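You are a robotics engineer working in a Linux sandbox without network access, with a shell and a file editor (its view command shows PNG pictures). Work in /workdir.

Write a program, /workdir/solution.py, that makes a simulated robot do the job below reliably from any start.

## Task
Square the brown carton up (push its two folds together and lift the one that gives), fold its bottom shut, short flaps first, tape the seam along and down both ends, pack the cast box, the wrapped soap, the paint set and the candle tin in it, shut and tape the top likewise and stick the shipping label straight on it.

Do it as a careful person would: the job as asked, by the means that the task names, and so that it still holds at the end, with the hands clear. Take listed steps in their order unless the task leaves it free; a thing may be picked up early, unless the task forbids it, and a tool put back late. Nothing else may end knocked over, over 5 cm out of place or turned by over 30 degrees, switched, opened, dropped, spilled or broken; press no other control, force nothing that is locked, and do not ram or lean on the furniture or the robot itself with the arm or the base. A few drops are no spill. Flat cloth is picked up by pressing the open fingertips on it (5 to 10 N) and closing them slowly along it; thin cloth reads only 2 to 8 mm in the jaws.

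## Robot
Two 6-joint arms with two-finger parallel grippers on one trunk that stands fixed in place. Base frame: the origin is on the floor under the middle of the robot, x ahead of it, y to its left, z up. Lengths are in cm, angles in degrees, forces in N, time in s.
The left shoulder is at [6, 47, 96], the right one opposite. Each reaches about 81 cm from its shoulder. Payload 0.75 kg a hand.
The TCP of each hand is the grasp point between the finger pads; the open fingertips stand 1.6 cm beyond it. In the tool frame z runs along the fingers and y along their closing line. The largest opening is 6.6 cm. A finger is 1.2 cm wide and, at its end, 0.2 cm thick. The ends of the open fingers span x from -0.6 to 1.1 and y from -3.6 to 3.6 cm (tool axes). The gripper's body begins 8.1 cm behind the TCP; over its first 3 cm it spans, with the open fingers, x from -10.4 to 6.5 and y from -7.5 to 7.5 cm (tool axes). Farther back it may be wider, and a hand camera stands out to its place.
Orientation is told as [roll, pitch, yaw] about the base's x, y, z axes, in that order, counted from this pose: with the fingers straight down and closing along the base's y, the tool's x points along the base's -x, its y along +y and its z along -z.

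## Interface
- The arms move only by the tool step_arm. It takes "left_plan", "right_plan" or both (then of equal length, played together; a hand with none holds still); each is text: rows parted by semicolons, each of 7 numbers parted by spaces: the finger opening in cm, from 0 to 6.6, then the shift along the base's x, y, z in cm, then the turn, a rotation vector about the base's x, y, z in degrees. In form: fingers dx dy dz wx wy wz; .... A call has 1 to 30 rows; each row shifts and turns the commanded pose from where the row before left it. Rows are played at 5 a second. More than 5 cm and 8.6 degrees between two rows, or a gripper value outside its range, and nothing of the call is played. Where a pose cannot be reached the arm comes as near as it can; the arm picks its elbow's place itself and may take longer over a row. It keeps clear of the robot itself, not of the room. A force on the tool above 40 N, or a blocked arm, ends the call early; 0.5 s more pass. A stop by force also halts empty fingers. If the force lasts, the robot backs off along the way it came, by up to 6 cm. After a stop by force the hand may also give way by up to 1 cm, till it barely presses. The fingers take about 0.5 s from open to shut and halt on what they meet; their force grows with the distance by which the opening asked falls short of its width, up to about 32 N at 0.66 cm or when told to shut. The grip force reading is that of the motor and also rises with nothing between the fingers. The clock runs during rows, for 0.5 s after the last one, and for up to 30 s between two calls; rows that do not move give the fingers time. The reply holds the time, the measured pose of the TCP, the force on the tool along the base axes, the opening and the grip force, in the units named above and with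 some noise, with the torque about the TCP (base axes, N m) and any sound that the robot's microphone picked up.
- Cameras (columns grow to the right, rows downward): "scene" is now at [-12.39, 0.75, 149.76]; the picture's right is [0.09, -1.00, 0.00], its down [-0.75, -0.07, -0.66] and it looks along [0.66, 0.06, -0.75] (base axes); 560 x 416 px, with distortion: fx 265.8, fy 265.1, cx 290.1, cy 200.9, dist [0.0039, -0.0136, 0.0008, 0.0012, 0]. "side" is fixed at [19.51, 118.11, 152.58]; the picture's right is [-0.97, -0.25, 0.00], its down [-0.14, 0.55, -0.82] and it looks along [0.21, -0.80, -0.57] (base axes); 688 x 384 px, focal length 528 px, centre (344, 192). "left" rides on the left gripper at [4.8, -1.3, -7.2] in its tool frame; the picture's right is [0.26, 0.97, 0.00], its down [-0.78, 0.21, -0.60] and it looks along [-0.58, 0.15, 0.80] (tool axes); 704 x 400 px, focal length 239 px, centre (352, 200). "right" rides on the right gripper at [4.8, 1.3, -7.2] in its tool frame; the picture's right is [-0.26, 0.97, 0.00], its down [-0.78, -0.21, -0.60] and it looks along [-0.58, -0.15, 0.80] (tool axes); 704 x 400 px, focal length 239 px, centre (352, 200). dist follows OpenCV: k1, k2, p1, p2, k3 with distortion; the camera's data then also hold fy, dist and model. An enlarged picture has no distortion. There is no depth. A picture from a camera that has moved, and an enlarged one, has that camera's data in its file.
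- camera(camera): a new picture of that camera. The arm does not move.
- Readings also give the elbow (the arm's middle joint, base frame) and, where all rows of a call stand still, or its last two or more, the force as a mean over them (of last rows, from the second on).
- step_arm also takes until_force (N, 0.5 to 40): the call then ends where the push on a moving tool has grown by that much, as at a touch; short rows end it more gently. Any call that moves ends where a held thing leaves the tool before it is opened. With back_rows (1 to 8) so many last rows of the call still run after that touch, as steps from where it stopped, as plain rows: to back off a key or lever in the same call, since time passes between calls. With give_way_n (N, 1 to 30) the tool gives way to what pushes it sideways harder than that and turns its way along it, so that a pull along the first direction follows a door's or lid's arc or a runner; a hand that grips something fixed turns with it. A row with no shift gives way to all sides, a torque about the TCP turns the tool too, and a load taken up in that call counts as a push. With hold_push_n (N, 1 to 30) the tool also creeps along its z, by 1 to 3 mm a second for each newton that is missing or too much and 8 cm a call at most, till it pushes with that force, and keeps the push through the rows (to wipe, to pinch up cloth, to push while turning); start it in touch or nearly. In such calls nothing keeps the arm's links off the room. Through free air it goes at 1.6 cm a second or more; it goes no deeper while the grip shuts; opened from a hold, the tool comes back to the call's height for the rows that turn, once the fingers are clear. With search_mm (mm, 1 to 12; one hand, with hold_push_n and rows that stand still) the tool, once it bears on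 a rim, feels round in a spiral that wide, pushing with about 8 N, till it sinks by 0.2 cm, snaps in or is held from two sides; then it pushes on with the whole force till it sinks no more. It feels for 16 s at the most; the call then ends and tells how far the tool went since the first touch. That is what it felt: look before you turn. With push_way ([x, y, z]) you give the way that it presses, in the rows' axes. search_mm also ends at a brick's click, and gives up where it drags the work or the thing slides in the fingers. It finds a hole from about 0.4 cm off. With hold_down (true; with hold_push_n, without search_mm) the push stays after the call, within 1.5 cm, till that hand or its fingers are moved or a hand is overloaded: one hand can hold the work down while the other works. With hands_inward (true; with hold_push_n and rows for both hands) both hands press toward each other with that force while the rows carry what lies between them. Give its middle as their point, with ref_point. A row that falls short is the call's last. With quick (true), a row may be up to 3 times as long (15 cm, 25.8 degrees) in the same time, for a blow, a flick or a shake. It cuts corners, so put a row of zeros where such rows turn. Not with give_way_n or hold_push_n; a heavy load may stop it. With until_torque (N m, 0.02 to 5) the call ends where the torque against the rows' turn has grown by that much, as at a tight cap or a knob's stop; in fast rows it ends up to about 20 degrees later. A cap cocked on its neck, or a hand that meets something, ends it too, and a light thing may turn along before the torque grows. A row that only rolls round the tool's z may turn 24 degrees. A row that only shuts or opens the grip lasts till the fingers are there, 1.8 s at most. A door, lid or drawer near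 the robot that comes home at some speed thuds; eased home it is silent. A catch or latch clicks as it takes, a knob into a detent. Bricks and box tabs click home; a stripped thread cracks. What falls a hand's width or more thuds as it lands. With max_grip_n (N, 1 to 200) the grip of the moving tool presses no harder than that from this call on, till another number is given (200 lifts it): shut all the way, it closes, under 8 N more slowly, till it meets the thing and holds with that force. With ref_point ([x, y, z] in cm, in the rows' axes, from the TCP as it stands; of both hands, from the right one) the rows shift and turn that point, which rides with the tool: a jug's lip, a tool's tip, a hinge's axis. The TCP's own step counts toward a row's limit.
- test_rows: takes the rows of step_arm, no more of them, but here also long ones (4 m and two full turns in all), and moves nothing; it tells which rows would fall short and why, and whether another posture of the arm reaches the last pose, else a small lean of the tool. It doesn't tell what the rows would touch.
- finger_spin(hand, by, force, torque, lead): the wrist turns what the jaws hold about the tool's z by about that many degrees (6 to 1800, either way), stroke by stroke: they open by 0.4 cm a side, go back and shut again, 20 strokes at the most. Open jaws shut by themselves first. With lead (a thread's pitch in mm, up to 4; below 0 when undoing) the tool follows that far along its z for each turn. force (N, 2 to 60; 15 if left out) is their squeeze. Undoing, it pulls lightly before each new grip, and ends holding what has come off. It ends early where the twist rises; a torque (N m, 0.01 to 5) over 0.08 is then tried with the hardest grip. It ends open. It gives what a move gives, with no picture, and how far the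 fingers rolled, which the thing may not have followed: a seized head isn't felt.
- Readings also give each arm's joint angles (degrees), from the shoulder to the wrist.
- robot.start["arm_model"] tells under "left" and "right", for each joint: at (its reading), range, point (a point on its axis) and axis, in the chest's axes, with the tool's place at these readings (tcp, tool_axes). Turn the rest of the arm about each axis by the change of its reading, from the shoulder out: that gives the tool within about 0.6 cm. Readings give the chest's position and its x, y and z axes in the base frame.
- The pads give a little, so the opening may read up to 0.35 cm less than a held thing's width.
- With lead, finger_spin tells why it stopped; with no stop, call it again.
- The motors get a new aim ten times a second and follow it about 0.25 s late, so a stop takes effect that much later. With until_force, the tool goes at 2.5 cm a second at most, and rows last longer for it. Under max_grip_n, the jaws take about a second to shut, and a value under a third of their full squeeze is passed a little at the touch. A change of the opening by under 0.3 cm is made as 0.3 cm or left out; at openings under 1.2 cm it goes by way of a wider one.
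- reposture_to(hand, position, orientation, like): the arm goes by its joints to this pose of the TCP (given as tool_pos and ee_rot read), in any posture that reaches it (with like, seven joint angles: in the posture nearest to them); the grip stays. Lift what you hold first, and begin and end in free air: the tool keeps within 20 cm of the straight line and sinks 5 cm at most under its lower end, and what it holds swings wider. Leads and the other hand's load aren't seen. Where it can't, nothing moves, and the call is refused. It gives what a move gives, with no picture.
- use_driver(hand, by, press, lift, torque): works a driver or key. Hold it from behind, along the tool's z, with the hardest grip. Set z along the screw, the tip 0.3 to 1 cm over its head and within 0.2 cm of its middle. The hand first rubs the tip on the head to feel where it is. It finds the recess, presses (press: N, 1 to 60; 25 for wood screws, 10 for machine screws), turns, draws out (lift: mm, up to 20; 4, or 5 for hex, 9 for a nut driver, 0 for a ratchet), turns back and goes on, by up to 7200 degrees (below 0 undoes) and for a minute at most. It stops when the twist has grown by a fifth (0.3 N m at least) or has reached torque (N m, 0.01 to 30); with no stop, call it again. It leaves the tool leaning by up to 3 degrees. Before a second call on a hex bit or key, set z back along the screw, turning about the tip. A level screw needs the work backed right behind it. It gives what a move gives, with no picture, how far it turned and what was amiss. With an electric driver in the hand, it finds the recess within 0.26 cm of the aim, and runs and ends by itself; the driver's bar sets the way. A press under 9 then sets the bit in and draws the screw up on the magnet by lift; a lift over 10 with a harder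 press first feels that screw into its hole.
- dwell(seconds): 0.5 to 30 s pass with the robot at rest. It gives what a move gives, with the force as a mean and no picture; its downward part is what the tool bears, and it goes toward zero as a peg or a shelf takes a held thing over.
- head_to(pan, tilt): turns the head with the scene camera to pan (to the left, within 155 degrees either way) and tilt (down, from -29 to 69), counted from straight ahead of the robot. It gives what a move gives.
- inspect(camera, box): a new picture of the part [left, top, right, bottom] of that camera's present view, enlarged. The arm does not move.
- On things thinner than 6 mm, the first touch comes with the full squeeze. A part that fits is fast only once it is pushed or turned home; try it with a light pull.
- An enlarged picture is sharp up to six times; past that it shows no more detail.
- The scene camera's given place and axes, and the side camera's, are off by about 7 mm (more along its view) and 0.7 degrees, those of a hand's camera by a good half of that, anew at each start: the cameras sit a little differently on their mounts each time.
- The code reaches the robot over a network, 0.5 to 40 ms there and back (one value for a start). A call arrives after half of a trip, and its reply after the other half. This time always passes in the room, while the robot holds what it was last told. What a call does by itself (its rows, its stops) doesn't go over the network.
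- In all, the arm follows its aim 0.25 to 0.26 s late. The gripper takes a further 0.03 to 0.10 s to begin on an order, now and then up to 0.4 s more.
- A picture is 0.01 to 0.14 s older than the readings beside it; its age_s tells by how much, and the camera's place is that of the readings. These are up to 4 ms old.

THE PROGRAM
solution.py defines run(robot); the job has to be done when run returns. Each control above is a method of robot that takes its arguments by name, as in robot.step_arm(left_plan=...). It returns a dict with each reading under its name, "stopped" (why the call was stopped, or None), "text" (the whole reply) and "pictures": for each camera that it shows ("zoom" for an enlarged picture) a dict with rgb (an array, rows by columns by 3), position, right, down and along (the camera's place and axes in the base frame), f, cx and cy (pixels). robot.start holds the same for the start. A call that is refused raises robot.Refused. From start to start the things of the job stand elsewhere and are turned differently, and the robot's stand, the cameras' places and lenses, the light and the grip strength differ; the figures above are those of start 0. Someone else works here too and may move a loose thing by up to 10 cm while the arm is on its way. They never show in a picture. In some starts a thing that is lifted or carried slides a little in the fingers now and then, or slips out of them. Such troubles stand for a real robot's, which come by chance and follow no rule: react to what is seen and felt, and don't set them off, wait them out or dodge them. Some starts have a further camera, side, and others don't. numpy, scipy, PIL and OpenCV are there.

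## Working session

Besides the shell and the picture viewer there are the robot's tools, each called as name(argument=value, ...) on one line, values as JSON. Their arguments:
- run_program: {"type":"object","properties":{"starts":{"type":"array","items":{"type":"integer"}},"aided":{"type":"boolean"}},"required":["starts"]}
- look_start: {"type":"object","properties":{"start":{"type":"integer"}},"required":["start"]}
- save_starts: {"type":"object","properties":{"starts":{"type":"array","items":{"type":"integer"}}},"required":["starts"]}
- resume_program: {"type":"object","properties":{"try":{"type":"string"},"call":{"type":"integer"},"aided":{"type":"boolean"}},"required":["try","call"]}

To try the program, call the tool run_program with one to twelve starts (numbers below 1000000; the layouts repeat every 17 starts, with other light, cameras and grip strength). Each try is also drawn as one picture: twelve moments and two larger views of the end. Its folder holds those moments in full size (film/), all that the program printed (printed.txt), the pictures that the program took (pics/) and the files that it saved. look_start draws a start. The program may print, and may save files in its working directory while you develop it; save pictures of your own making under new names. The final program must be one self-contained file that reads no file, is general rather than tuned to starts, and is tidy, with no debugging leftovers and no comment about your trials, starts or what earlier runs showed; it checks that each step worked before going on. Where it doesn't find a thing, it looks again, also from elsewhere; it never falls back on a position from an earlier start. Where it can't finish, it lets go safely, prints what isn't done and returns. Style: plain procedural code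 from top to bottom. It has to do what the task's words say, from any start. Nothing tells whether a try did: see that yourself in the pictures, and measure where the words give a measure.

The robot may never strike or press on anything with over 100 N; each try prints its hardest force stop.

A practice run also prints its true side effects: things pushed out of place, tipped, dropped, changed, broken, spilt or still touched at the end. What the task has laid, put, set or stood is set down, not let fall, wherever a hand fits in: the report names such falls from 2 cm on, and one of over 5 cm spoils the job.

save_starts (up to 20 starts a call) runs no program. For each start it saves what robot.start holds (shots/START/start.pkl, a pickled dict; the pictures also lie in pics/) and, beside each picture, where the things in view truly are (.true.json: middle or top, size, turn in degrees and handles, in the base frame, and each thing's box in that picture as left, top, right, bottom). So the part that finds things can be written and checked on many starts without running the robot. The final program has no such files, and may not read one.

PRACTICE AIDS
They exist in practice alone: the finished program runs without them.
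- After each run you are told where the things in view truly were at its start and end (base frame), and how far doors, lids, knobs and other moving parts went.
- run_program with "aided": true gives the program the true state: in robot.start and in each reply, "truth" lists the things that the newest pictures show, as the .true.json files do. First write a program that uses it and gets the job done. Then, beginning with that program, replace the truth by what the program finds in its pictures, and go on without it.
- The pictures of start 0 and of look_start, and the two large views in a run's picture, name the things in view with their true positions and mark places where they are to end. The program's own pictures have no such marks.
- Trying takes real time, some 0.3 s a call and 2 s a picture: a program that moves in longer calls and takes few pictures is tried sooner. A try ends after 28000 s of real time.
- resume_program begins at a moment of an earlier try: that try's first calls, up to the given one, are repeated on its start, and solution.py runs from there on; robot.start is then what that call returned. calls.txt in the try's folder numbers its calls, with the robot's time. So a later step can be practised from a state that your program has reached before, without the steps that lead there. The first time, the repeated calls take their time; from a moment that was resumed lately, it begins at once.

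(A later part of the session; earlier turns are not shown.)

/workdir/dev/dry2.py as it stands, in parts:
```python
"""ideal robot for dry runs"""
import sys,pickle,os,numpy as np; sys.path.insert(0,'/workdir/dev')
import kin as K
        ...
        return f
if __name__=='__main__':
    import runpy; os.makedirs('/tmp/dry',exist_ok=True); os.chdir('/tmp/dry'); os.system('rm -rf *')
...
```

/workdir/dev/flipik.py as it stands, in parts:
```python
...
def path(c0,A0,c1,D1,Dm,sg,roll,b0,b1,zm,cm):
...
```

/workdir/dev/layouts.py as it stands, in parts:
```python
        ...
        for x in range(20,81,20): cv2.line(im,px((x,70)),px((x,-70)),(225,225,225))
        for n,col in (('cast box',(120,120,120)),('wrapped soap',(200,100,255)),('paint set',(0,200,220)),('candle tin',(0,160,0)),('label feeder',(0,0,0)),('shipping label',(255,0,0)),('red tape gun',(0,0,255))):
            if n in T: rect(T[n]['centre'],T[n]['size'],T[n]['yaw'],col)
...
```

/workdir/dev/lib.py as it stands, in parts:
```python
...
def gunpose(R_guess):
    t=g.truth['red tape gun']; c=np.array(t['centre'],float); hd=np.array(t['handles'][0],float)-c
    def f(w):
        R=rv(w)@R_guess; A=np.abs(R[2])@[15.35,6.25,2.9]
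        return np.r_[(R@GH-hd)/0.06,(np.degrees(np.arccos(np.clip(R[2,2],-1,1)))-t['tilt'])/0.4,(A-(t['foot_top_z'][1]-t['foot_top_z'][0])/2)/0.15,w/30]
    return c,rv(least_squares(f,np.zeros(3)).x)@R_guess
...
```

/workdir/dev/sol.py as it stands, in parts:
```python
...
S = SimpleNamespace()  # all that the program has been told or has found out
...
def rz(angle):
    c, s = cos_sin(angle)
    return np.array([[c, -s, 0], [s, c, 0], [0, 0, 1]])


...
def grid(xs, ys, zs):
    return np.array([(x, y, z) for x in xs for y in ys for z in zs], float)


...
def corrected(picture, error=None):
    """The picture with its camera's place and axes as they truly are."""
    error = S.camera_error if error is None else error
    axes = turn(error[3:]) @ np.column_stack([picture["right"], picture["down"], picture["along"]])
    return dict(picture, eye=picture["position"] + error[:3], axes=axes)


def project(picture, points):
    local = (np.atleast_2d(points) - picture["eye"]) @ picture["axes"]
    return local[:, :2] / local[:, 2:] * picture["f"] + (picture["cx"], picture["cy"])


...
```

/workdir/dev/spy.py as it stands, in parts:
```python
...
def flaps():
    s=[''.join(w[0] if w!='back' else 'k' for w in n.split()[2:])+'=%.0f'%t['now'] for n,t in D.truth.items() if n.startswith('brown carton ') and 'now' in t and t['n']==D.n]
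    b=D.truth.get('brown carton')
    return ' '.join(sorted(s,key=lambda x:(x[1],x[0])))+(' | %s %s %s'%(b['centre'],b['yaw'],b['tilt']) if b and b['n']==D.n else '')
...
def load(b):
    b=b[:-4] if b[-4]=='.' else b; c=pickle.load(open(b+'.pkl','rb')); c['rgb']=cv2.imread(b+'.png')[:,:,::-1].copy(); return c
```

View /workdir/v/a.png

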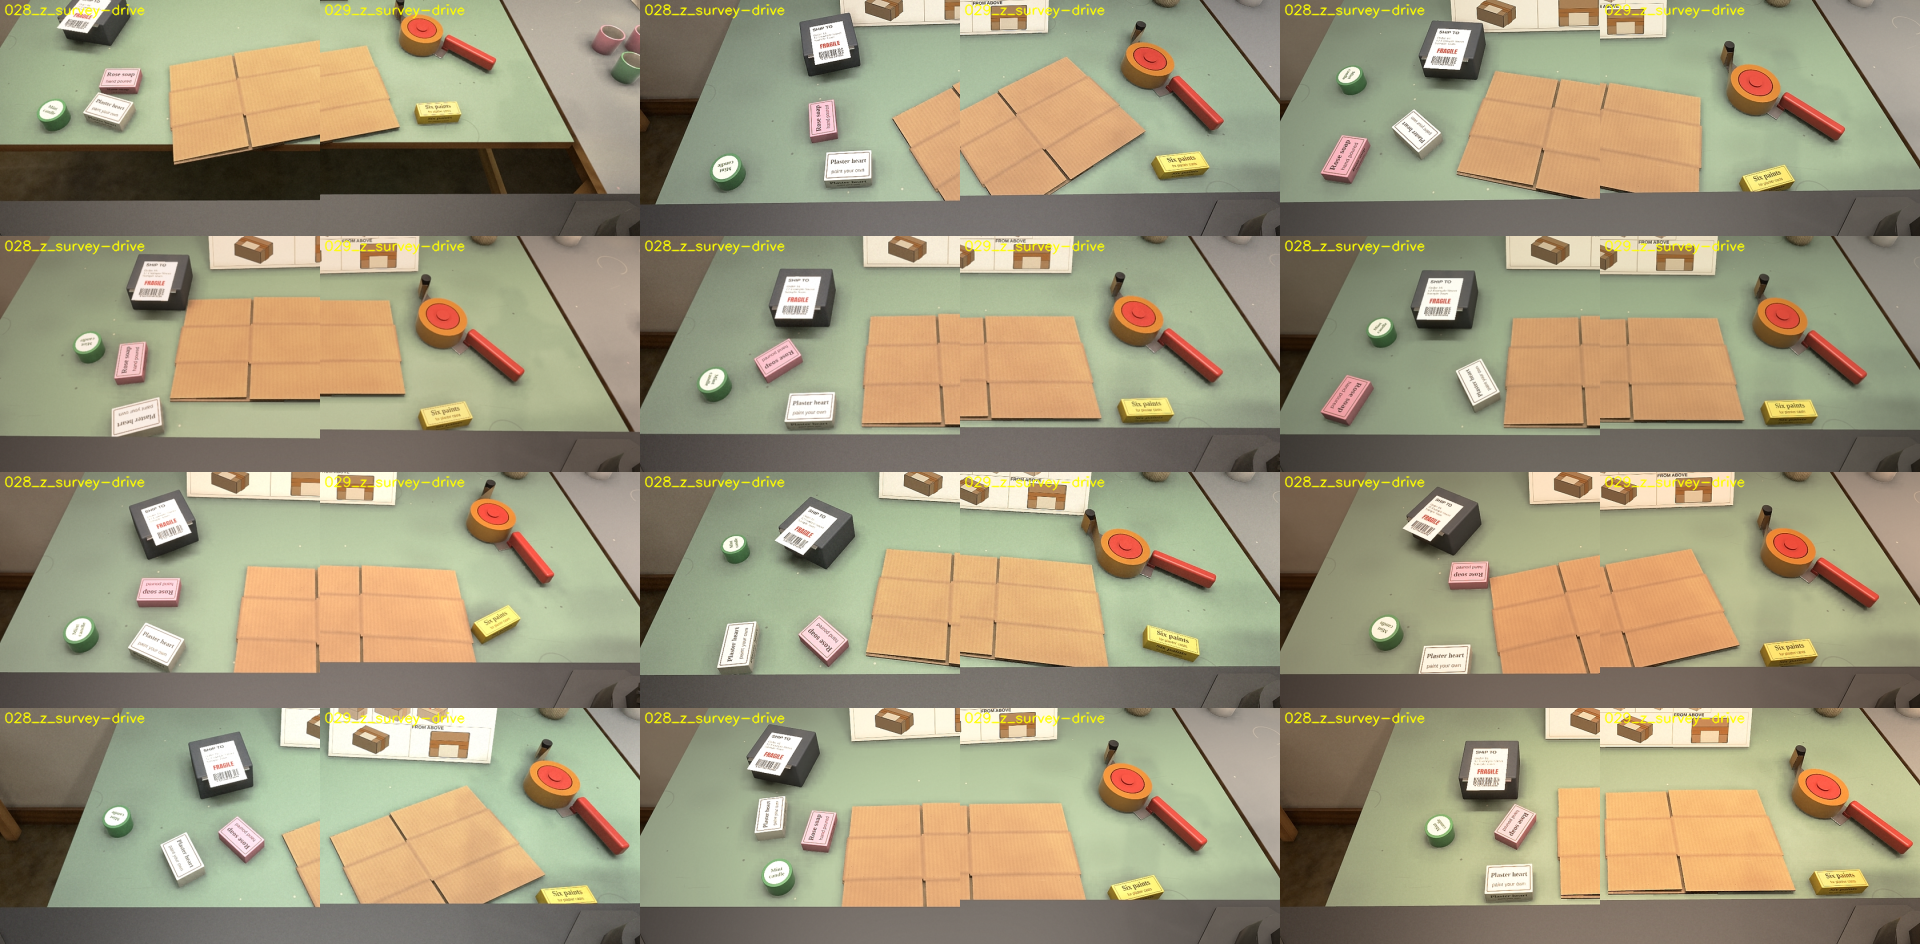

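```bash
cd /workdir && cat > /tmp/col.py <<'E'
import sys,pickle,glob; sys.path.insert(0,'/workdir/dev')
import sol; from sol import *; from spy import load
import matplotlib; matplotlib.use('Agg')
E
python3 -c "import matplotlib" 2>&1; cat > /tmp/col.py <<'E'
import sys,pickle,glob; sys.path.insert(0,'/workdir/dev')
import sol; from sol import *; from spy import load
np.set_printoptions(precision=2,suppress=True,linewidth=190)
E63=pickle.load(open('/tmp/E2.pkl','rb'))
def pics():
    for f in sorted(glob.glob('runs/06[34]_*/my/*survey*.png')):
        c=load(f); vars(S).update(c['S']); s=int(f.split('start')[1].split('/')[0])
        if '063' in f: S.camera_error=E63[s][:6]
        yield s,f,corrected(c)
def poly(c,pts):
    m=np.zeros(c['rgb'].shape[:2],np.uint8); cv2.fillConvexPoly(m,np.int32(cv2.convexHull(np.float32(project(c,pts)))),1); return cv2.erode(m,np.ones((5,5)))>0
def ring(r,z,c=(0,0)): return np.array([(c[0]+r*np.cos(a),c[1]+r*np.sin(a),z) for a in np.arange(0,6.28,.3)])
def put(t,p): return p@rz(t['yaw']).T+(t['centre'][0],t['centre'][1],0)
if __name__=='__main__':
  R={}
  for s,f,c in pics():
    im=np.log(cv2.GaussianBlur(c['rgb'].astype(np.float32),(0,0),1)+8); ch=np.dstack([im[...,0]-im[...,1],im[...,2]-im[...,1],im[...,1]])
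    g=(ch[...,0]<-.015)&(ch[...,1]<-.03)&(ch[...,2]>4); ref=np.median(ch[g],0); ch-=ref; T=c['truth']; M={}
    R.setdefault('ref',[]).append(np.r_[ref,g.mean()])
    for n in ('cast box','wrapped soap','paint set','label feeder'):
        if n in T:
            a,b,h=T[n]['size']; top=poly(c,put(T[n],grid((-a/2,a/2),(-b/2,b/2),(74+h,)))); al=poly(c,put(T[n],grid((-a/2,a/2),(-b/2,b/2),(74,74+h))))
            M[n+' top']=top; M[n+' side']=al&~(cv2.dilate(np.uint8(top),np.ones((9,9)))>0)
    if 'candle tin' in T:
        t=T['candle tin']; M['tin lid']=poly(c,put(t,ring(2,77.7))); M['tin side']=poly(c,put(t,np.r_[ring(2.7,77.7),ring(2.7,74)]))&~poly(c,put(t,ring(3.1,77.7)))
    if 'brown carton' in T: M['carton']=poly(c,put(T['brown carton'],grid((-10,25),(-6,11),(74.8,))))
    if 'red tape gun' in T:
        t=T['red tape gun']; M['handle']=poly(c,put(t,grid((-15,-3),(-2.7,-.7),(75.5,78.5)))); M['hub']=poly(c,put(t,ring(3.3,79.5,(3.8,.75)))); M['roll']=poly(c,put(t,np.r_[ring(5.4,79,(3.8,.75)),ring(5.4,74.5,(3.8,.75))]))&~poly(c,put(t,ring(4.6,79.5,(3.8,.75))))
    if 'shipping label' in T: M['label']=poly(c,put(T['shipping label'],grid((-3.7,3.7),(-5.6,5.6),(81.5,))))
    M['table']=g
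    for k,m in M.items():
        if m.sum()>150: R.setdefault(k,[]).append(np.median(ch[m],0))
  for k,v in R.items(): v=np.array(v); print('%-18s'%k,len(v),'lo',np.percentile(v,2,axis=0),'med',np.median(v,0),'hi',np.percentile(v,98,axis=0))
E
python3 /tmp/col.py
```

```text
Traceback (most recent call last):
  File "<string>", line 1, in <module>
    import matplotlib
ModuleNotFoundError: No module named 'matplotlib'
ref                56 lo [-0.12 -0.26  5.01  0.15] med [-0.08 -0.18  5.24  0.43] hi [-0.02 -0.14  5.56  0.58]
cast box top       35 lo [0.04 0.12 0.02] med [0.09 0.15 0.3 ] hi [0.12 0.19 0.48]
wrapped soap top   32 lo [ 0.08  0.18 -0.06] med [0.23 0.2  0.1 ] hi [0.44 0.22 0.21]
wrapped soap side  29 lo [ 0.25  0.11 -0.94] med [ 0.43  0.15 -0.64] hi [0.46 0.18 0.02]
paint set top      32 lo [ 0.07 -0.47  0.  ] med [ 0.12 -0.39  0.2 ] hi [ 0.19 -0.16  0.3 ]
paint set side     33 lo [ 0.14 -0.79 -0.73] med [ 0.23 -0.69 -0.62] hi [ 0.28  0.14 -0.41]
label feeder top   37 lo [ 0.07  0.14 -0.58] med [0.09 0.16 0.02] hi [0.11 0.18 0.21]
label feeder side  37 lo [ 0.06  0.04 -1.13] med [ 0.08  0.08 -0.99] hi [ 0.11  0.13 -0.82]
tin side           26 lo [-0.31 -0.27 -0.65] med [-0.27 -0.24 -0.52] hi [-0.22 -0.18 -0.32]
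carton             55 lo [ 0.13 -0.18 -0.09] med [ 0.34 -0.17 -0.03] hi [ 0.36 -0.14  0.11]
handle             23 lo [ 0.77 -0.06 -1.23] med [ 0.86 -0.02 -0.94] hi [ 0.93 -0.   -0.62]
hub                32 lo [ 0.78 -0.02 -0.8 ] med [ 1.07 -0.   -0.72] hi [ 1.12  0.03 -0.62]
roll               34 lo [ 0.33 -0.51 -0.69] med [ 0.42 -0.48 -0.67] hi [ 0.48 -0.45 -0.45]
label              36 lo [0.04 0.13 0.05] med [0.09 0.17 0.3 ] hi [0.12 0.2  0.47]
table              56 lo [ 0.  0. -0.] med [0. 0. 0.] hi [0. 0. 0.]
cast box side      31 lo [ 0.07 -0.01 -0.59] med [ 0.11  0.02 -0.29] hi [ 0.15  0.13 -0.11]
tin lid            23 lo [0.03 0.07 0.09] med [0.08 0.14 0.34] hi [0.11 0.18 0.46]
```

```bash
cd /workdir && for r in 013 020 023 025; do echo "#### $r"; cat runs/${r}_start11/solution.py | cut -c1-220; done; sed -n 1,80p dev/lib.py | cut -c1-200 | grep -n "def " 
```

```text
#### 013
import sys; sys.path.insert(0,'/workdir/dev')
from lib import *
def run(robot):
    init(robot,('012_start11',20))
    try: main()
    finally: save()
def main():
    RR=g.cmd['right'][1]; X=38.0; C=[36,8,80]
    def arc(t,r): return at([X,-5.7-r*np.cos(np.radians(t)),74.2+r*np.sin(np.radians(t))],RR)
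    go(right=arc(115,13.3),cm=0.3); st('p'); carton()
    go(left=[(g.cmd['left'][0]+[0,3,1],None),(g.cmd['left'][0]+[0,10,7],None),(g.cmd['left'][0]+[0,15,20],None)],cm=1); st('loff',['right']); carton()
    for T in (125,135,145,155):
        go(right=[arc(t,13.5) for t in (T-5,T)],cm=0.7); st('arc%d'%T,['right']); carton()
    look('',C); cam('scene')
    for T in (145,135,125,115,105,95,85):
        go(right=[arc(t,15.2) for t in (T+5,T)],cm=0.7); st('arc%d'%T,['right']); carton()
    by('right',[0,-6,2],cm=0.7); carton(); call('dwell',seconds=10); carton()
    look('',C); cam('scene')
#### 020
import sys; sys.path.insert(0,'/workdir/dev')
from lib import *
def run(robot):
    init(robot,('013_start11',42))
    try: main()
    finally: save()
def hands(P,a,el,d=11.1):
    R=lean(a,el); return dict(left=at(P+rz(a)@[0,d,0],R),right=at(P+rz(a)@[0,-d,0],R))
def main():
    C=np.array([37.6,9.2,81.85]); a=1; e0=36
    P=C+rz(a)@[-9.2,0,1.8]; back=-lean(a,e0)[:,2]
    go(left=([30,32,102],None),right=([30,-12,102],None),widths=dict(left=3.5,right=3.5))
    go(**hands(P+back*5+[0,0,10],a,e0)); go(**hands(P+back*5,a,e0))
    go(**hands(P,a,e0),cm=1); st('b')
    play({h:[g.cmd[h]]*2 for h in H},dict(left=0,right=0),max_grip_n=12)
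    P1=np.array([35,0,97.5])
    W=[hands(P+(P1-P)*t+[0,0,7*np.sin(np.pi*t**0.8)],a,e0+88*t) for t in np.linspace(0.05,1,20)]
    push(**{h:[w[h] for w in W] for h in H},cm=1.5,deg=4); st('t',full=True); cam('scene'); carton()
    push(**hands(P1-[0,0,2.2],a,e0+88),cm=0.5); st('dn'); carton()
    play({h:[g.cmd[h]]*2 for h in H},dict(left=3,right=3),max_grip_n=200)
    go(**hands(P1+[0,0,4],a,100),cm=1); look('e',P1-[0,0,9])
    c,yaw=cframe()
    Rc=rz(yaw+90); G=c+Rc@[-7.65,0,0]; G[2]=95.5
    go(left=([30,35,108],lean(0,70)),right=[(g.cmd['right'][0]+[0,0,3],None),at(G+[0,0,8],lean(yaw+90-90,90))]); st('pre',full=True)
    go(right=at(G,lean(yaw,90)),cm=1); grip('right',0,2); st('g',['right']); cam('scene'); carton()
    c1=np.array([39,-8,0.]); W=[]
    for t in np.linspace(0.05,1,20):
        A=yaw+90+t*(75-yaw-90); p=c+(c1-c)*t+rz(A)@[-7.65,0,0]; p[2]=95.6; W.append(at(p,lean(A-90,90)))
    push(right=W,cm=1,deg=4); st('yaw',['right'],1); carton()
    grip('right',3,2); by('right',[0,0,6]); look('y',[39,-8,88]); cframe()
#### 023
import sys; sys.path.insert(0,'/workdir/dev')
from lib import *
def run(robot):
    init(robot,('021_start11',85))
    try: main()
    finally: save()
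def main():
    c=np.array([38.2,-8.1,0]); A=160; Rc=rz(A); W=lambda u,v,z:c+Rc@[u,v,z]
    RL=lean(A+90,76); RR=lean(A-90,76)
    def hands(u,z): return dict(left=at(W(u,1.5,z),RL),right=at(W(-u,-1.5,z),RR))
    go(**hands(9.5,97),widths=dict(left=6.6,right=6.6)); cam('scene'); carton()
    go(**hands(9.0,90),cm=1); st('a'); carton()
    go(**hands(9.0,87.5),cm=1); st('b'); carton()
    for w,u in ((4.5,9.5),(3,10.2),(2,10.6),(1,10.7)):
        push(**hands(u,87.5),widths=dict(left=w,right=w),max_grip_n=20); call('dwell',seconds=0.5); st('w'); carton()
    look('f',W(0,0,92),16)
    def release():
        push(**hands(9,87.5),widths=dict(left=6.6,right=6.6),cm=0.5); go(**hands(9,96),cm=1.5); cam('scene'); carton('rel')
    release(); call('dwell',seconds=10); carton('10s')
    go(**hands(9.0,87.5),cm=1); push(**hands(10.7,87.5),widths=dict(left=1,right=1),cm=0.5); carton(); call('dwell',seconds=10); carton(); release()
    look('e',W(0,0,92),16); cframe()
#### 025
import sys; sys.path.insert(0,'/workdir/dev')
from lib import *
def run(robot):
    init(robot,('023_start11',112))
    try: main()
    finally: save()
def main():
    c=np.array([38.2,-8.3,0]); A=158; Rc=rz(A); W=lambda u,v,z:c+Rc@[u,-v,z]   # v to the left
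    RL=lean(A+90,45); RR=lean(A-90,45); Z=91.2
    def arc(t,r=6.0):
        s,k=np.sin(np.radians(t)),np.cos(np.radians(t)); o=0.2+0.85*abs(np.sin(np.radians(t-45)))
        return 7.65-r*s+o*k, Z+r*k+o*s
    def hands(t):
        v,z=arc(t); return dict(left=at(W(0,v,z),RL),right=at(W(0,-v,z),RR))
    go(left=at(W(9,1.5,101),g.cmd['left'][1]),right=at(W(-9,-1.5,101),g.cmd['right'][1]))
    go(left=[at(W(5,6,104),lean(A+90,60)),at(W(0,13,104),RL)],right=[at(W(-5,-6,104),lean(A-90,60)),at(W(0,-13,104),RR)],widths=dict(left=6.6,right=6.6))
    go(**hands(-25),cm=1.5,max_grip_n=200); st('pre'); cam('scene'); carton()
    t0=-25
    for T in (15,45,75,95,105):
        P=[hands(t) for t in range(t0+10,T+1,10)]; t0=T
        push(**{h:[p[h] for p in P] for h in H},cm=0.7); st('t%d'%T); carton()
    look('f',W(0,0,92),16)
    by('right',[0,0,-0.3]); st('pr'); carton()
    push(left=[hands(t)['left'] for t in range(90,-1,-10)],cm=1); st('off'); cam('scene'); carton(); cframe()
    RH=lean(A+180,55); w=3.2
    go(left=[at(W(2,12,102),RL),at(W(7.5,7,102),RH)],widths=dict(left=w))
    def hold(t):
        v,z=arc(t); return at(W(7.5,v-w/2,z),RH)
    go(left=hold(10),cm=1); st('h',['left'],1); cam('scene'); carton()
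    t0=10
    for T in (50,80,100,110):
        push(left=[hold(t) for t in range(t0+10,T+1,10)],cm=0.7); t0=T; st('t%d'%T); carton()
    look('h',W(0,0,92),16)
    go(right=at(W(0,-8,Z+7),RR),cm=1); st('off'); look('e',W(0,0,92),16); cframe()
7:def log(*a):
9:def init(robot,state=None):
16:def note(r):
18:def call(name,**kw):
25:def save():
27:def pose(h): return np.array(g.r[h+'_tool_pos'],float),rpy(g.r[h+'_ee_rot'])
28:def force(h): return np.array(g.r[h+'_force'],float)
29:def interp(a,b,t): return a[0]+(b[0]-a[0])*t, rv(vr(b[1]@a[1].T)*t)@a[1]
30:def nsteps(a,b,cm,deg): return max(1,int(np.ceil(max(np.linalg.norm(b[0]-a[0])/cm,np.linalg.norm(vr(b[1]@a[1].T))/deg)-1e-6)))
31:def play(paths,widths=None,**kw):
54:def aim(h):
59:def go(left=None,right=None,cm=3.,deg=7.,widths=None,**kw):
72:def by(h,d,**kw): return go(**{h:(g.cmd[h][0]+np.array(d,float),None)},**kw)
73:def grip(h,w,rows=1,**kw): return play({h:[g.cmd[h]]*rows},{h:w},**kw)
74:def repose(h,p,R,flip=False):
80:def st(tag,hs=H,full=False):
```

```bash
cd /workdir && for r in 012 021 034 039 042 045 050; do echo "#### $r"; tail -n +4 runs/${r}_start11/solution.py | grep -v "try: main\|finally: save\|^def main" | cut -c1-220; done; grep -n "def at\b\|def at(\|def lean\|def cframe" -A4 dev/lib.py dev/kin.py | cut -c1-200; cat dev/tp.py | cut -c1-200
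```

```text
#### 012
    init(robot)
    c,a,Rc=frame0(); W=lambda x,y,z: c+Rc@[x,y,z]
    RL=lean(a-90,39); RR=lean(a+90,47); X=0.6
    go(left=at(W(X,13,12),RL),right=at(W(X,-28,12),RR))
    go(left=at(W(X,13,2),RL),right=at(W(X,-28,2),RR)); st('a')
    C=W(0,-3,6)
    for h in H:
        touch(h,[0,0,-4],14); st('dn',[h])
    cam('scene')
    zl=tip('left')[2]-74; zr=tip('right')[2]-74
    go(left=at(W(X,10.4,zl-0.4),RL),right=at(W(X,-25.1,zr-0.3),RR),cm=0.3); st('in'); carton()
    def arc(t,r): return at(W(X,-11.3-r*np.cos(np.radians(t)),zr-0.3+r*np.sin(np.radians(t))),RR)
    t0=0
    for T in (20,70,85,90,95,100,105,115):
        go(right=[arc(t,13.7) for t in range(t0+5,T+1,5)],cm=0.7); st('arc%d'%T,H if T>85 else ['right']); carton(); t0=T
        if T in (90,115): look('',C); cam('scene')
#### 021
    init(robot,('020_start11',65))
    c=np.array([38.4,-8.3,0]); A=160; Rc=rz(A); W=lambda u,v,z:c+Rc@[u,v,z]
    RL=rv(Rc[:,1]*12)@lean(A+90,76); RR=rv(Rc[:,1]*-4)@lean(A-90,76)
    def hands(t,r,dz=0):
        u=11.1-r*np.sin(np.radians(t)); z=90.9+r*np.cos(np.radians(t))+dz
        return dict(left=at(W(u,1.5,z),RL),right=at(W(-u,-1.5,z),RR))
    go(**hands(-30,6,6),widths=dict(left=0,right=0)); go(**hands(-30,6),cm=1); st('pre',full=True); cam('scene'); carton()
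    t0=-30
    for T in (0,30,60,90,110,130,140):
        P=[hands(t,5.5 if t<60 else 5.5-(t-60)/80) for t in range(t0+10,T+1,10)]; t0=T
        push(**{h:[p[h] for p in P] for h in H},cm=0.7); st('t%d'%T); carton()
        if T in (60,130): look('f',W(0,0,92),16); cam('scene')
    go(**hands(90,4.5,11),cm=1); st('up'); look('e',W(0,0,92),16); cframe()
#### 034
    init(robot,('025_start11',139))
    go(right=([40,-40,95],R0)); cam('scene'); thing('red tape gun')
    t=g.truth['red tape gun']; O=np.array(t['centre']); O[2]=74; Rg=rz(t['yaw']); R=Rg@rz(186)@R0
    P=O+Rg@[-5.0,-1.72,0]+[0.7,0,0]; log(ik('right',P+[0,0,12],R))
    go(right=[(P+[0,0,16],rz(t['yaw']-90)@R0),(P+[0,0,14],R)]); cam('right','Z'); go(right=(P+[0,0,2.0],R),cm=1); st('dn',['right'],1)
    zoom('side',P+[3,0,8],16,'a')
    grip('right',0,2,max_grip_n=200); by('right',[0,0,24],cm=1.5); g.Rrel=R.T@Rg@ry(40); gun('held'); log(vr(R.T@Rg@g.Rrel.T))
    zoom('side',P+[3,0,22],20,'b'); zoom('scene',P+[3,0,22],20,'b'); cam('right','Z')
#### 039
    init(robot,('034_start11',152))
    c=np.array([37.7,-8.7,0]); A=158; Rc=rz(A); W=lambda u,v,z:c+Rc@[u,-v,z]   # v to the left
    g.Rrel=(rz(180)@R0).T@ry(48); g.prel=-g.Rrel@np.array([-5.3,-1.72,-1.4])
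    def G(u,z,l,t=0,d=0,v=0):
        P=gunat(W(u,v,z),rz(A+d)@rx(t)@gunR(0,l)); q=ik('right',*P)
        if q is None or margin(q)<2 or q[2]<25: log('REACH',u,z,l,q)
        return P
    def rep(tag,pic=True):
        if pic: cam('scene')
        p,R=pose('right'); cc,Rg=gunpose(R@g.Rrel); kin=p+R@g.prel+R@g.Rrel@ROL
        log(g.n,tag,'true',(Rc.T@(cc+Rg@ROL-c)).round(1),'kin',(Rc.T@(kin-c)).round(1),'lean %.0f'%np.degrees(np.arcsin(-Rg[:,0]@Rc[:,0])),'axis',np.degrees(np.arcsin((Rc.T@Rg[:,2])[[0,2]])).round(0),'dR',vr((R@g.Rrel).T
    go(right=([38,-42,104],pose('right')[1])); swing('right',([38,-42,106],lean(20,80))); swing('right',G(-16,93,0)); rep('up')
    go(right=G(-14.5,86.5,-10),cm=1.5); rep('pre')
    push(right=G(-8.5,86.5,-10),cm=0.6); rep('in')
    push(right=G(-8.5,90,-10),cm=0.5); rep('rise')
    push(right=[G(-10,91.5,-10,-3),G(-11,92.6,-8,-8),G(-10,92.5,0,-12)],cm=0.5); rep('cor')
    push(right=[G(-8,91.6,5,-12)],cm=0.5); rep('top')
    push(right=[G(-4,91.6,10,-12)],cm=0.5); rep('top')
    by('left',[0,0,4],cm=1); go(left=at(W(4,14,98),lean(A+110,42)),widths=dict(left=6.6))
    push(right=[G(8.5,91.6,32,-12)],cm=0.8,deg=3); rep('roll')
    go(left=at(W(-3,5.3,94),lean(A+90,45)),cm=1.5); push(left=at(W(-3,5.3,90),lean(A+90,45)),cm=0.7)
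    push(right=[G(11,92,45,-10,5),G(12.5,92,55,-6,10)],cm=0.5,deg=3); rep('corner')
    push(right=[G(13,90,62,-2,15)],cm=0.5,deg=3); rep('corner')
    push(right=[G(10.5,90,65,0,15)],cm=0.4,deg=3); rep('in')
    for z in (88.5,87):
        push(right=[G(10.5,z,65,0,15)],cm=0.4,deg=3); rep('dn')
    push(right=[G(14,87,62,0,15),G(15,91,50,0,10)],cm=0.7,deg=3); rep('cut')
    push(right=[G(15,96,40)],cm=0.7,deg=3); rep('cut')
    go(right=[G(12,99,20),G(-3,99,0,0,0,-14)]); look('c',W(5,0,89),14)
#### 042
    init(robot,('039_start11',177))
    setup([37.7,-8.7,0],158); cam('right','Z')
    push(right=[G(13.5,92,75,5,10,2)],cm=0.5,deg=3); rep('corner'); cam('right','Z')
    for u in (11,9.5,8):
        push(right=[G(u,92,75,5,10,2.5)],cm=0.4,deg=3); rep('in')
    cam('right','Z')
    for z in (91,90,89):
        push(right=[G(8,z,75,5,10,2.7)],cm=0.4,deg=3); rep('dn')
    push(right=[G(14,89,72,0,10,2),G(15,92,50,0,10)],cm=0.7,deg=3); rep('cut')
    push(right=[G(15,97,40)],cm=0.7,deg=3); rep('cut'); cam('right','Z')
    go(right=[G(12,99,20),G(-3,99,0,0,0,-14)]); look('c',W(5,0,89),14)
#### 045
    init(robot,('042_start11',203))
    e=[e for e in g.hist if e['n']==144][-1]; P,R=[e for e in g.hist if e['n']==147][-1]['cmd']['right']
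    by('left',[0,0,6],cm=1.5)
    swing('right',([38,-42,106],lean(20,80))); swing('right',([38,-42,104],R)); gun('sw')
    go(right=(P+[0,0,16],R)); gun('16')
    for z in (12,8,4,1,0.2):
        push(right=(P+[0,0,z],R),cm=1); gun('dn')
    grip('right',6.6,2); by('right',[0,0,12],cm=1.5); cam('scene'); thing('red tape gun')
    go(right=[(P+[0,0,16],rz(-90)@R0),([35,-40,100],R0)][:0]+[(P+[0,0,18],R)]); swing('right',([35,-40,100],lean(60,60,180)))
    cam('scene'); c,yaw=cframe(); A=yaw+180; c=c[:2]; c1=np.array([37,-8]); A1=160
    def hand(h,phi,d=7.65,up=0,beta=40):
        t=phi/180; a=A+(A1-A)*t; n=rz(a-90)@[1,0,0]; s=1 if h=='left' else -1
        R=rv(-n*phi)@lean(a+90*s,beta*np.cos(np.radians(phi)),180)
        P=np.r_[c+(c1-c)*t,85.6-5.4*t+up+11*np.sin(np.radians(phi))**0.6]+s*n*d
        return at(P,R)
    both=lambda *a,**k:{h:hand(h,*a,**k) for h in H}
    swing('left',hand('left',0,13,16)); swing('right',hand('right',0,13,16))
    go(**both(0,11)); look('a',np.r_[c,86]); go(**both(0,8.5),cm=1); st('8.5')
    for d in (7.7,7.2,6.7):
        push(**both(0,d),cm=0.4); st('in'); 
    cam('scene'); carton()
    p0=0
    for p1 in (5,45,90,135,175,180):
        S=[both(p,6.7) for p in np.linspace(p0,p1,9)[1:]]; p0=p1
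        push(**{h:[s[h] for s in S] for h in H},cm=1.5,deg=5); st('p%d'%p1); look('f',np.r_[c,88]) if p1 in (90,180) else (cam('scene'),carton())
    push(**both(180,6.7,-0.6),cm=0.3); st('dn'); push(**both(180,10,-0.4),cm=0.6); go(**both(180,13,14)); look('e',np.r_[c,84]); cframe()
#### 050
    init(robot,('045_start11',234))
DG=34.6
    go(left=(pose('left')[0]+[0,3,14],None),right=(pose('right')[0]+[0,-3,14],None))
    g.w=dict(left=6.6,right=6.6)
    cam('scene'); c0,yaw=cframe(); c0=c0[:2]; A0=yaw+180
    ax=rz(-DG)@[1,0,0]; Z=84.3
    def both(c,z,A,ph,d,el):
        o={}
        for h,s in (('left',1),('right',-1)):
            M=rz(A)@rv(ax*ph); e=3.3+d; E=el if s>0 else min(el,45)
            o[h]=at(np.r_[c,z]+M@[s*(11.3-e*.707),-s*(7.85-e*.707),0],M@lean(45+90*s,E,0))
        return o
    def s2(tag):
        cam('scene'); b=g.truth['brown carton']; n=tip('left')-tip('right'); L=np.linalg.norm(n); n/=L
        log(g.n,tag,'L %.1f'%L,'F',*['%.0f'%(force(h)@n) for h in H],b['centre'],b['yaw'],b['tilt'],q6(g.r,'left').round(0))
    def seq(S,**k): push(**{h:[s[h] for s in S] for h in H},**k)
    for h in H: swing(h,both(c0,100,A0,0,-3,60)[h])
    go(**both(c0,Z,A0,0,-2,60),cm=2); D=1.5
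    push(**both(c0,Z,A0,0,D,60),cm=0.5); s2('in')
    cm=np.array([38,-8.]); Am=85+DG
    seq([both(c0,87,A0,0,D,60)]+[both(c0+(cm-c0)*t,87+8*t,A0+(Am-A0)*t,0,D,60-45*t**3) for t in np.linspace(0,1,11)[1:]],cm=1.5,deg=5); s2('up')
    for p in (90,180):
        seq([both(cm,95,Am,ph,D,15*np.cos(np.radians(ph))) for ph in np.linspace(p-90,p,13)[1:]],cm=1.5,deg=6); s2('p%d'%p)
    seq([both(cm,90,Am,180,D,-48),both(cm,74+91.4-Z+0.5,Am,180,D,-48)],cm=1,deg=4); s2('dn'); look('d',np.r_[cm,84],20)
    seq([both(cm,74+91.4-Z-0.3,Am,180,D,-48)],cm=0.4); s2('dn')
    seq([both(cm,74+91.4-Z,Am,180,-2,-48)],cm=0.6); go(**both(cm,98,Am,180,-5,-48)); s2('out'); look('e',np.r_[cm,84],20); cframe()
dev/lib.py:112:def at(P,R,off=TIP): return (np.array(P,float)-R@off,R)
dev/lib.py-113-def tip(h,off=TIP): p,R=pose(h); return p+R@off
dev/lib.py-114-def ctip(h,off=TIP): p,R=g.cmd[h]; return p+R@off
dev/lib.py:115:def lean(az,el,roll=0):
dev/lib.py-116-    """fingers point to azimuth az, el degrees below level; hand camera underneath at roll 0"""
dev/lib.py-117-    return rz(az)@ry(el-90)@R0@rz(roll)
dev/lib.py-118-def look(tag,P=None,rad=22):
dev/lib.py-119-    if P is not None: zoom('scene',P,rad,tag); zoom('side',P,rad,tag)
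--
dev/lib.py:225:def cframe():
dev/lib.py-226-    """upright or upside-down carton from truth: centre of the walls, azimuth of the left wall's outward normal"""
dev/lib.py-227-    T=g.truth; t=T['brown carton inside']; b=T['brown carton']; f=np.array(b['centre'],float); d=np.array(t['top'][:2])-f[:2]
dev/lib.py-228-    yaw=b['yaw']; n=np.array([np.cos(np.radians(yaw+90)),np.sin(np.radians(yaw+90))]); n*=np.sign(n@d)
dev/lib.py-229-    c=np.r_[f[:2]+7.65*n,f[2]]; log('   frame',c,yaw,b['tilt']); return c,yaw
from lib import *
def setup(c,A,piv=48,gx=-5.3):
    g.c=np.array(c,float); g.A=A; g.Rc=rz(A); g.Rrel=(rz(180)@R0).T@ry(piv); g.prel=-g.Rrel@np.array([gx,-1.72,-1.4])
def W(u,v,z): return g.c+g.Rc@[u,-v,z]
def G(u,z,l,t=0,d=0,v=0):
    P=gunat(W(u,v,z),rz(g.A+d)@rx(t)@gunR(0,l)); q=ik('right',*P)
    if q is None or margin(q)<2 or q[2]<25: log('REACH',u,z,l,q)
    return P
def rep(tag,pic=True):
    Rc,c=g.Rc,g.c
    if pic: cam('scene')
    p,R=pose('right'); cc,Rg=gunpose(R@g.Rrel); kin=p+R@g.prel+R@g.Rrel@ROL
    log(g.n,tag,'true',(Rc.T@(cc+Rg@ROL-c)).round(1),'kin',(Rc.T@(kin-c)).round(1),'lean %.0f'%np.degrees(np.arcsin(-Rg[:,0]@Rc[:,0])),'axis',np.degrees(np.arcsin((Rc.T@Rg[:,2])[[0,2]])).round(0),'dR'
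```

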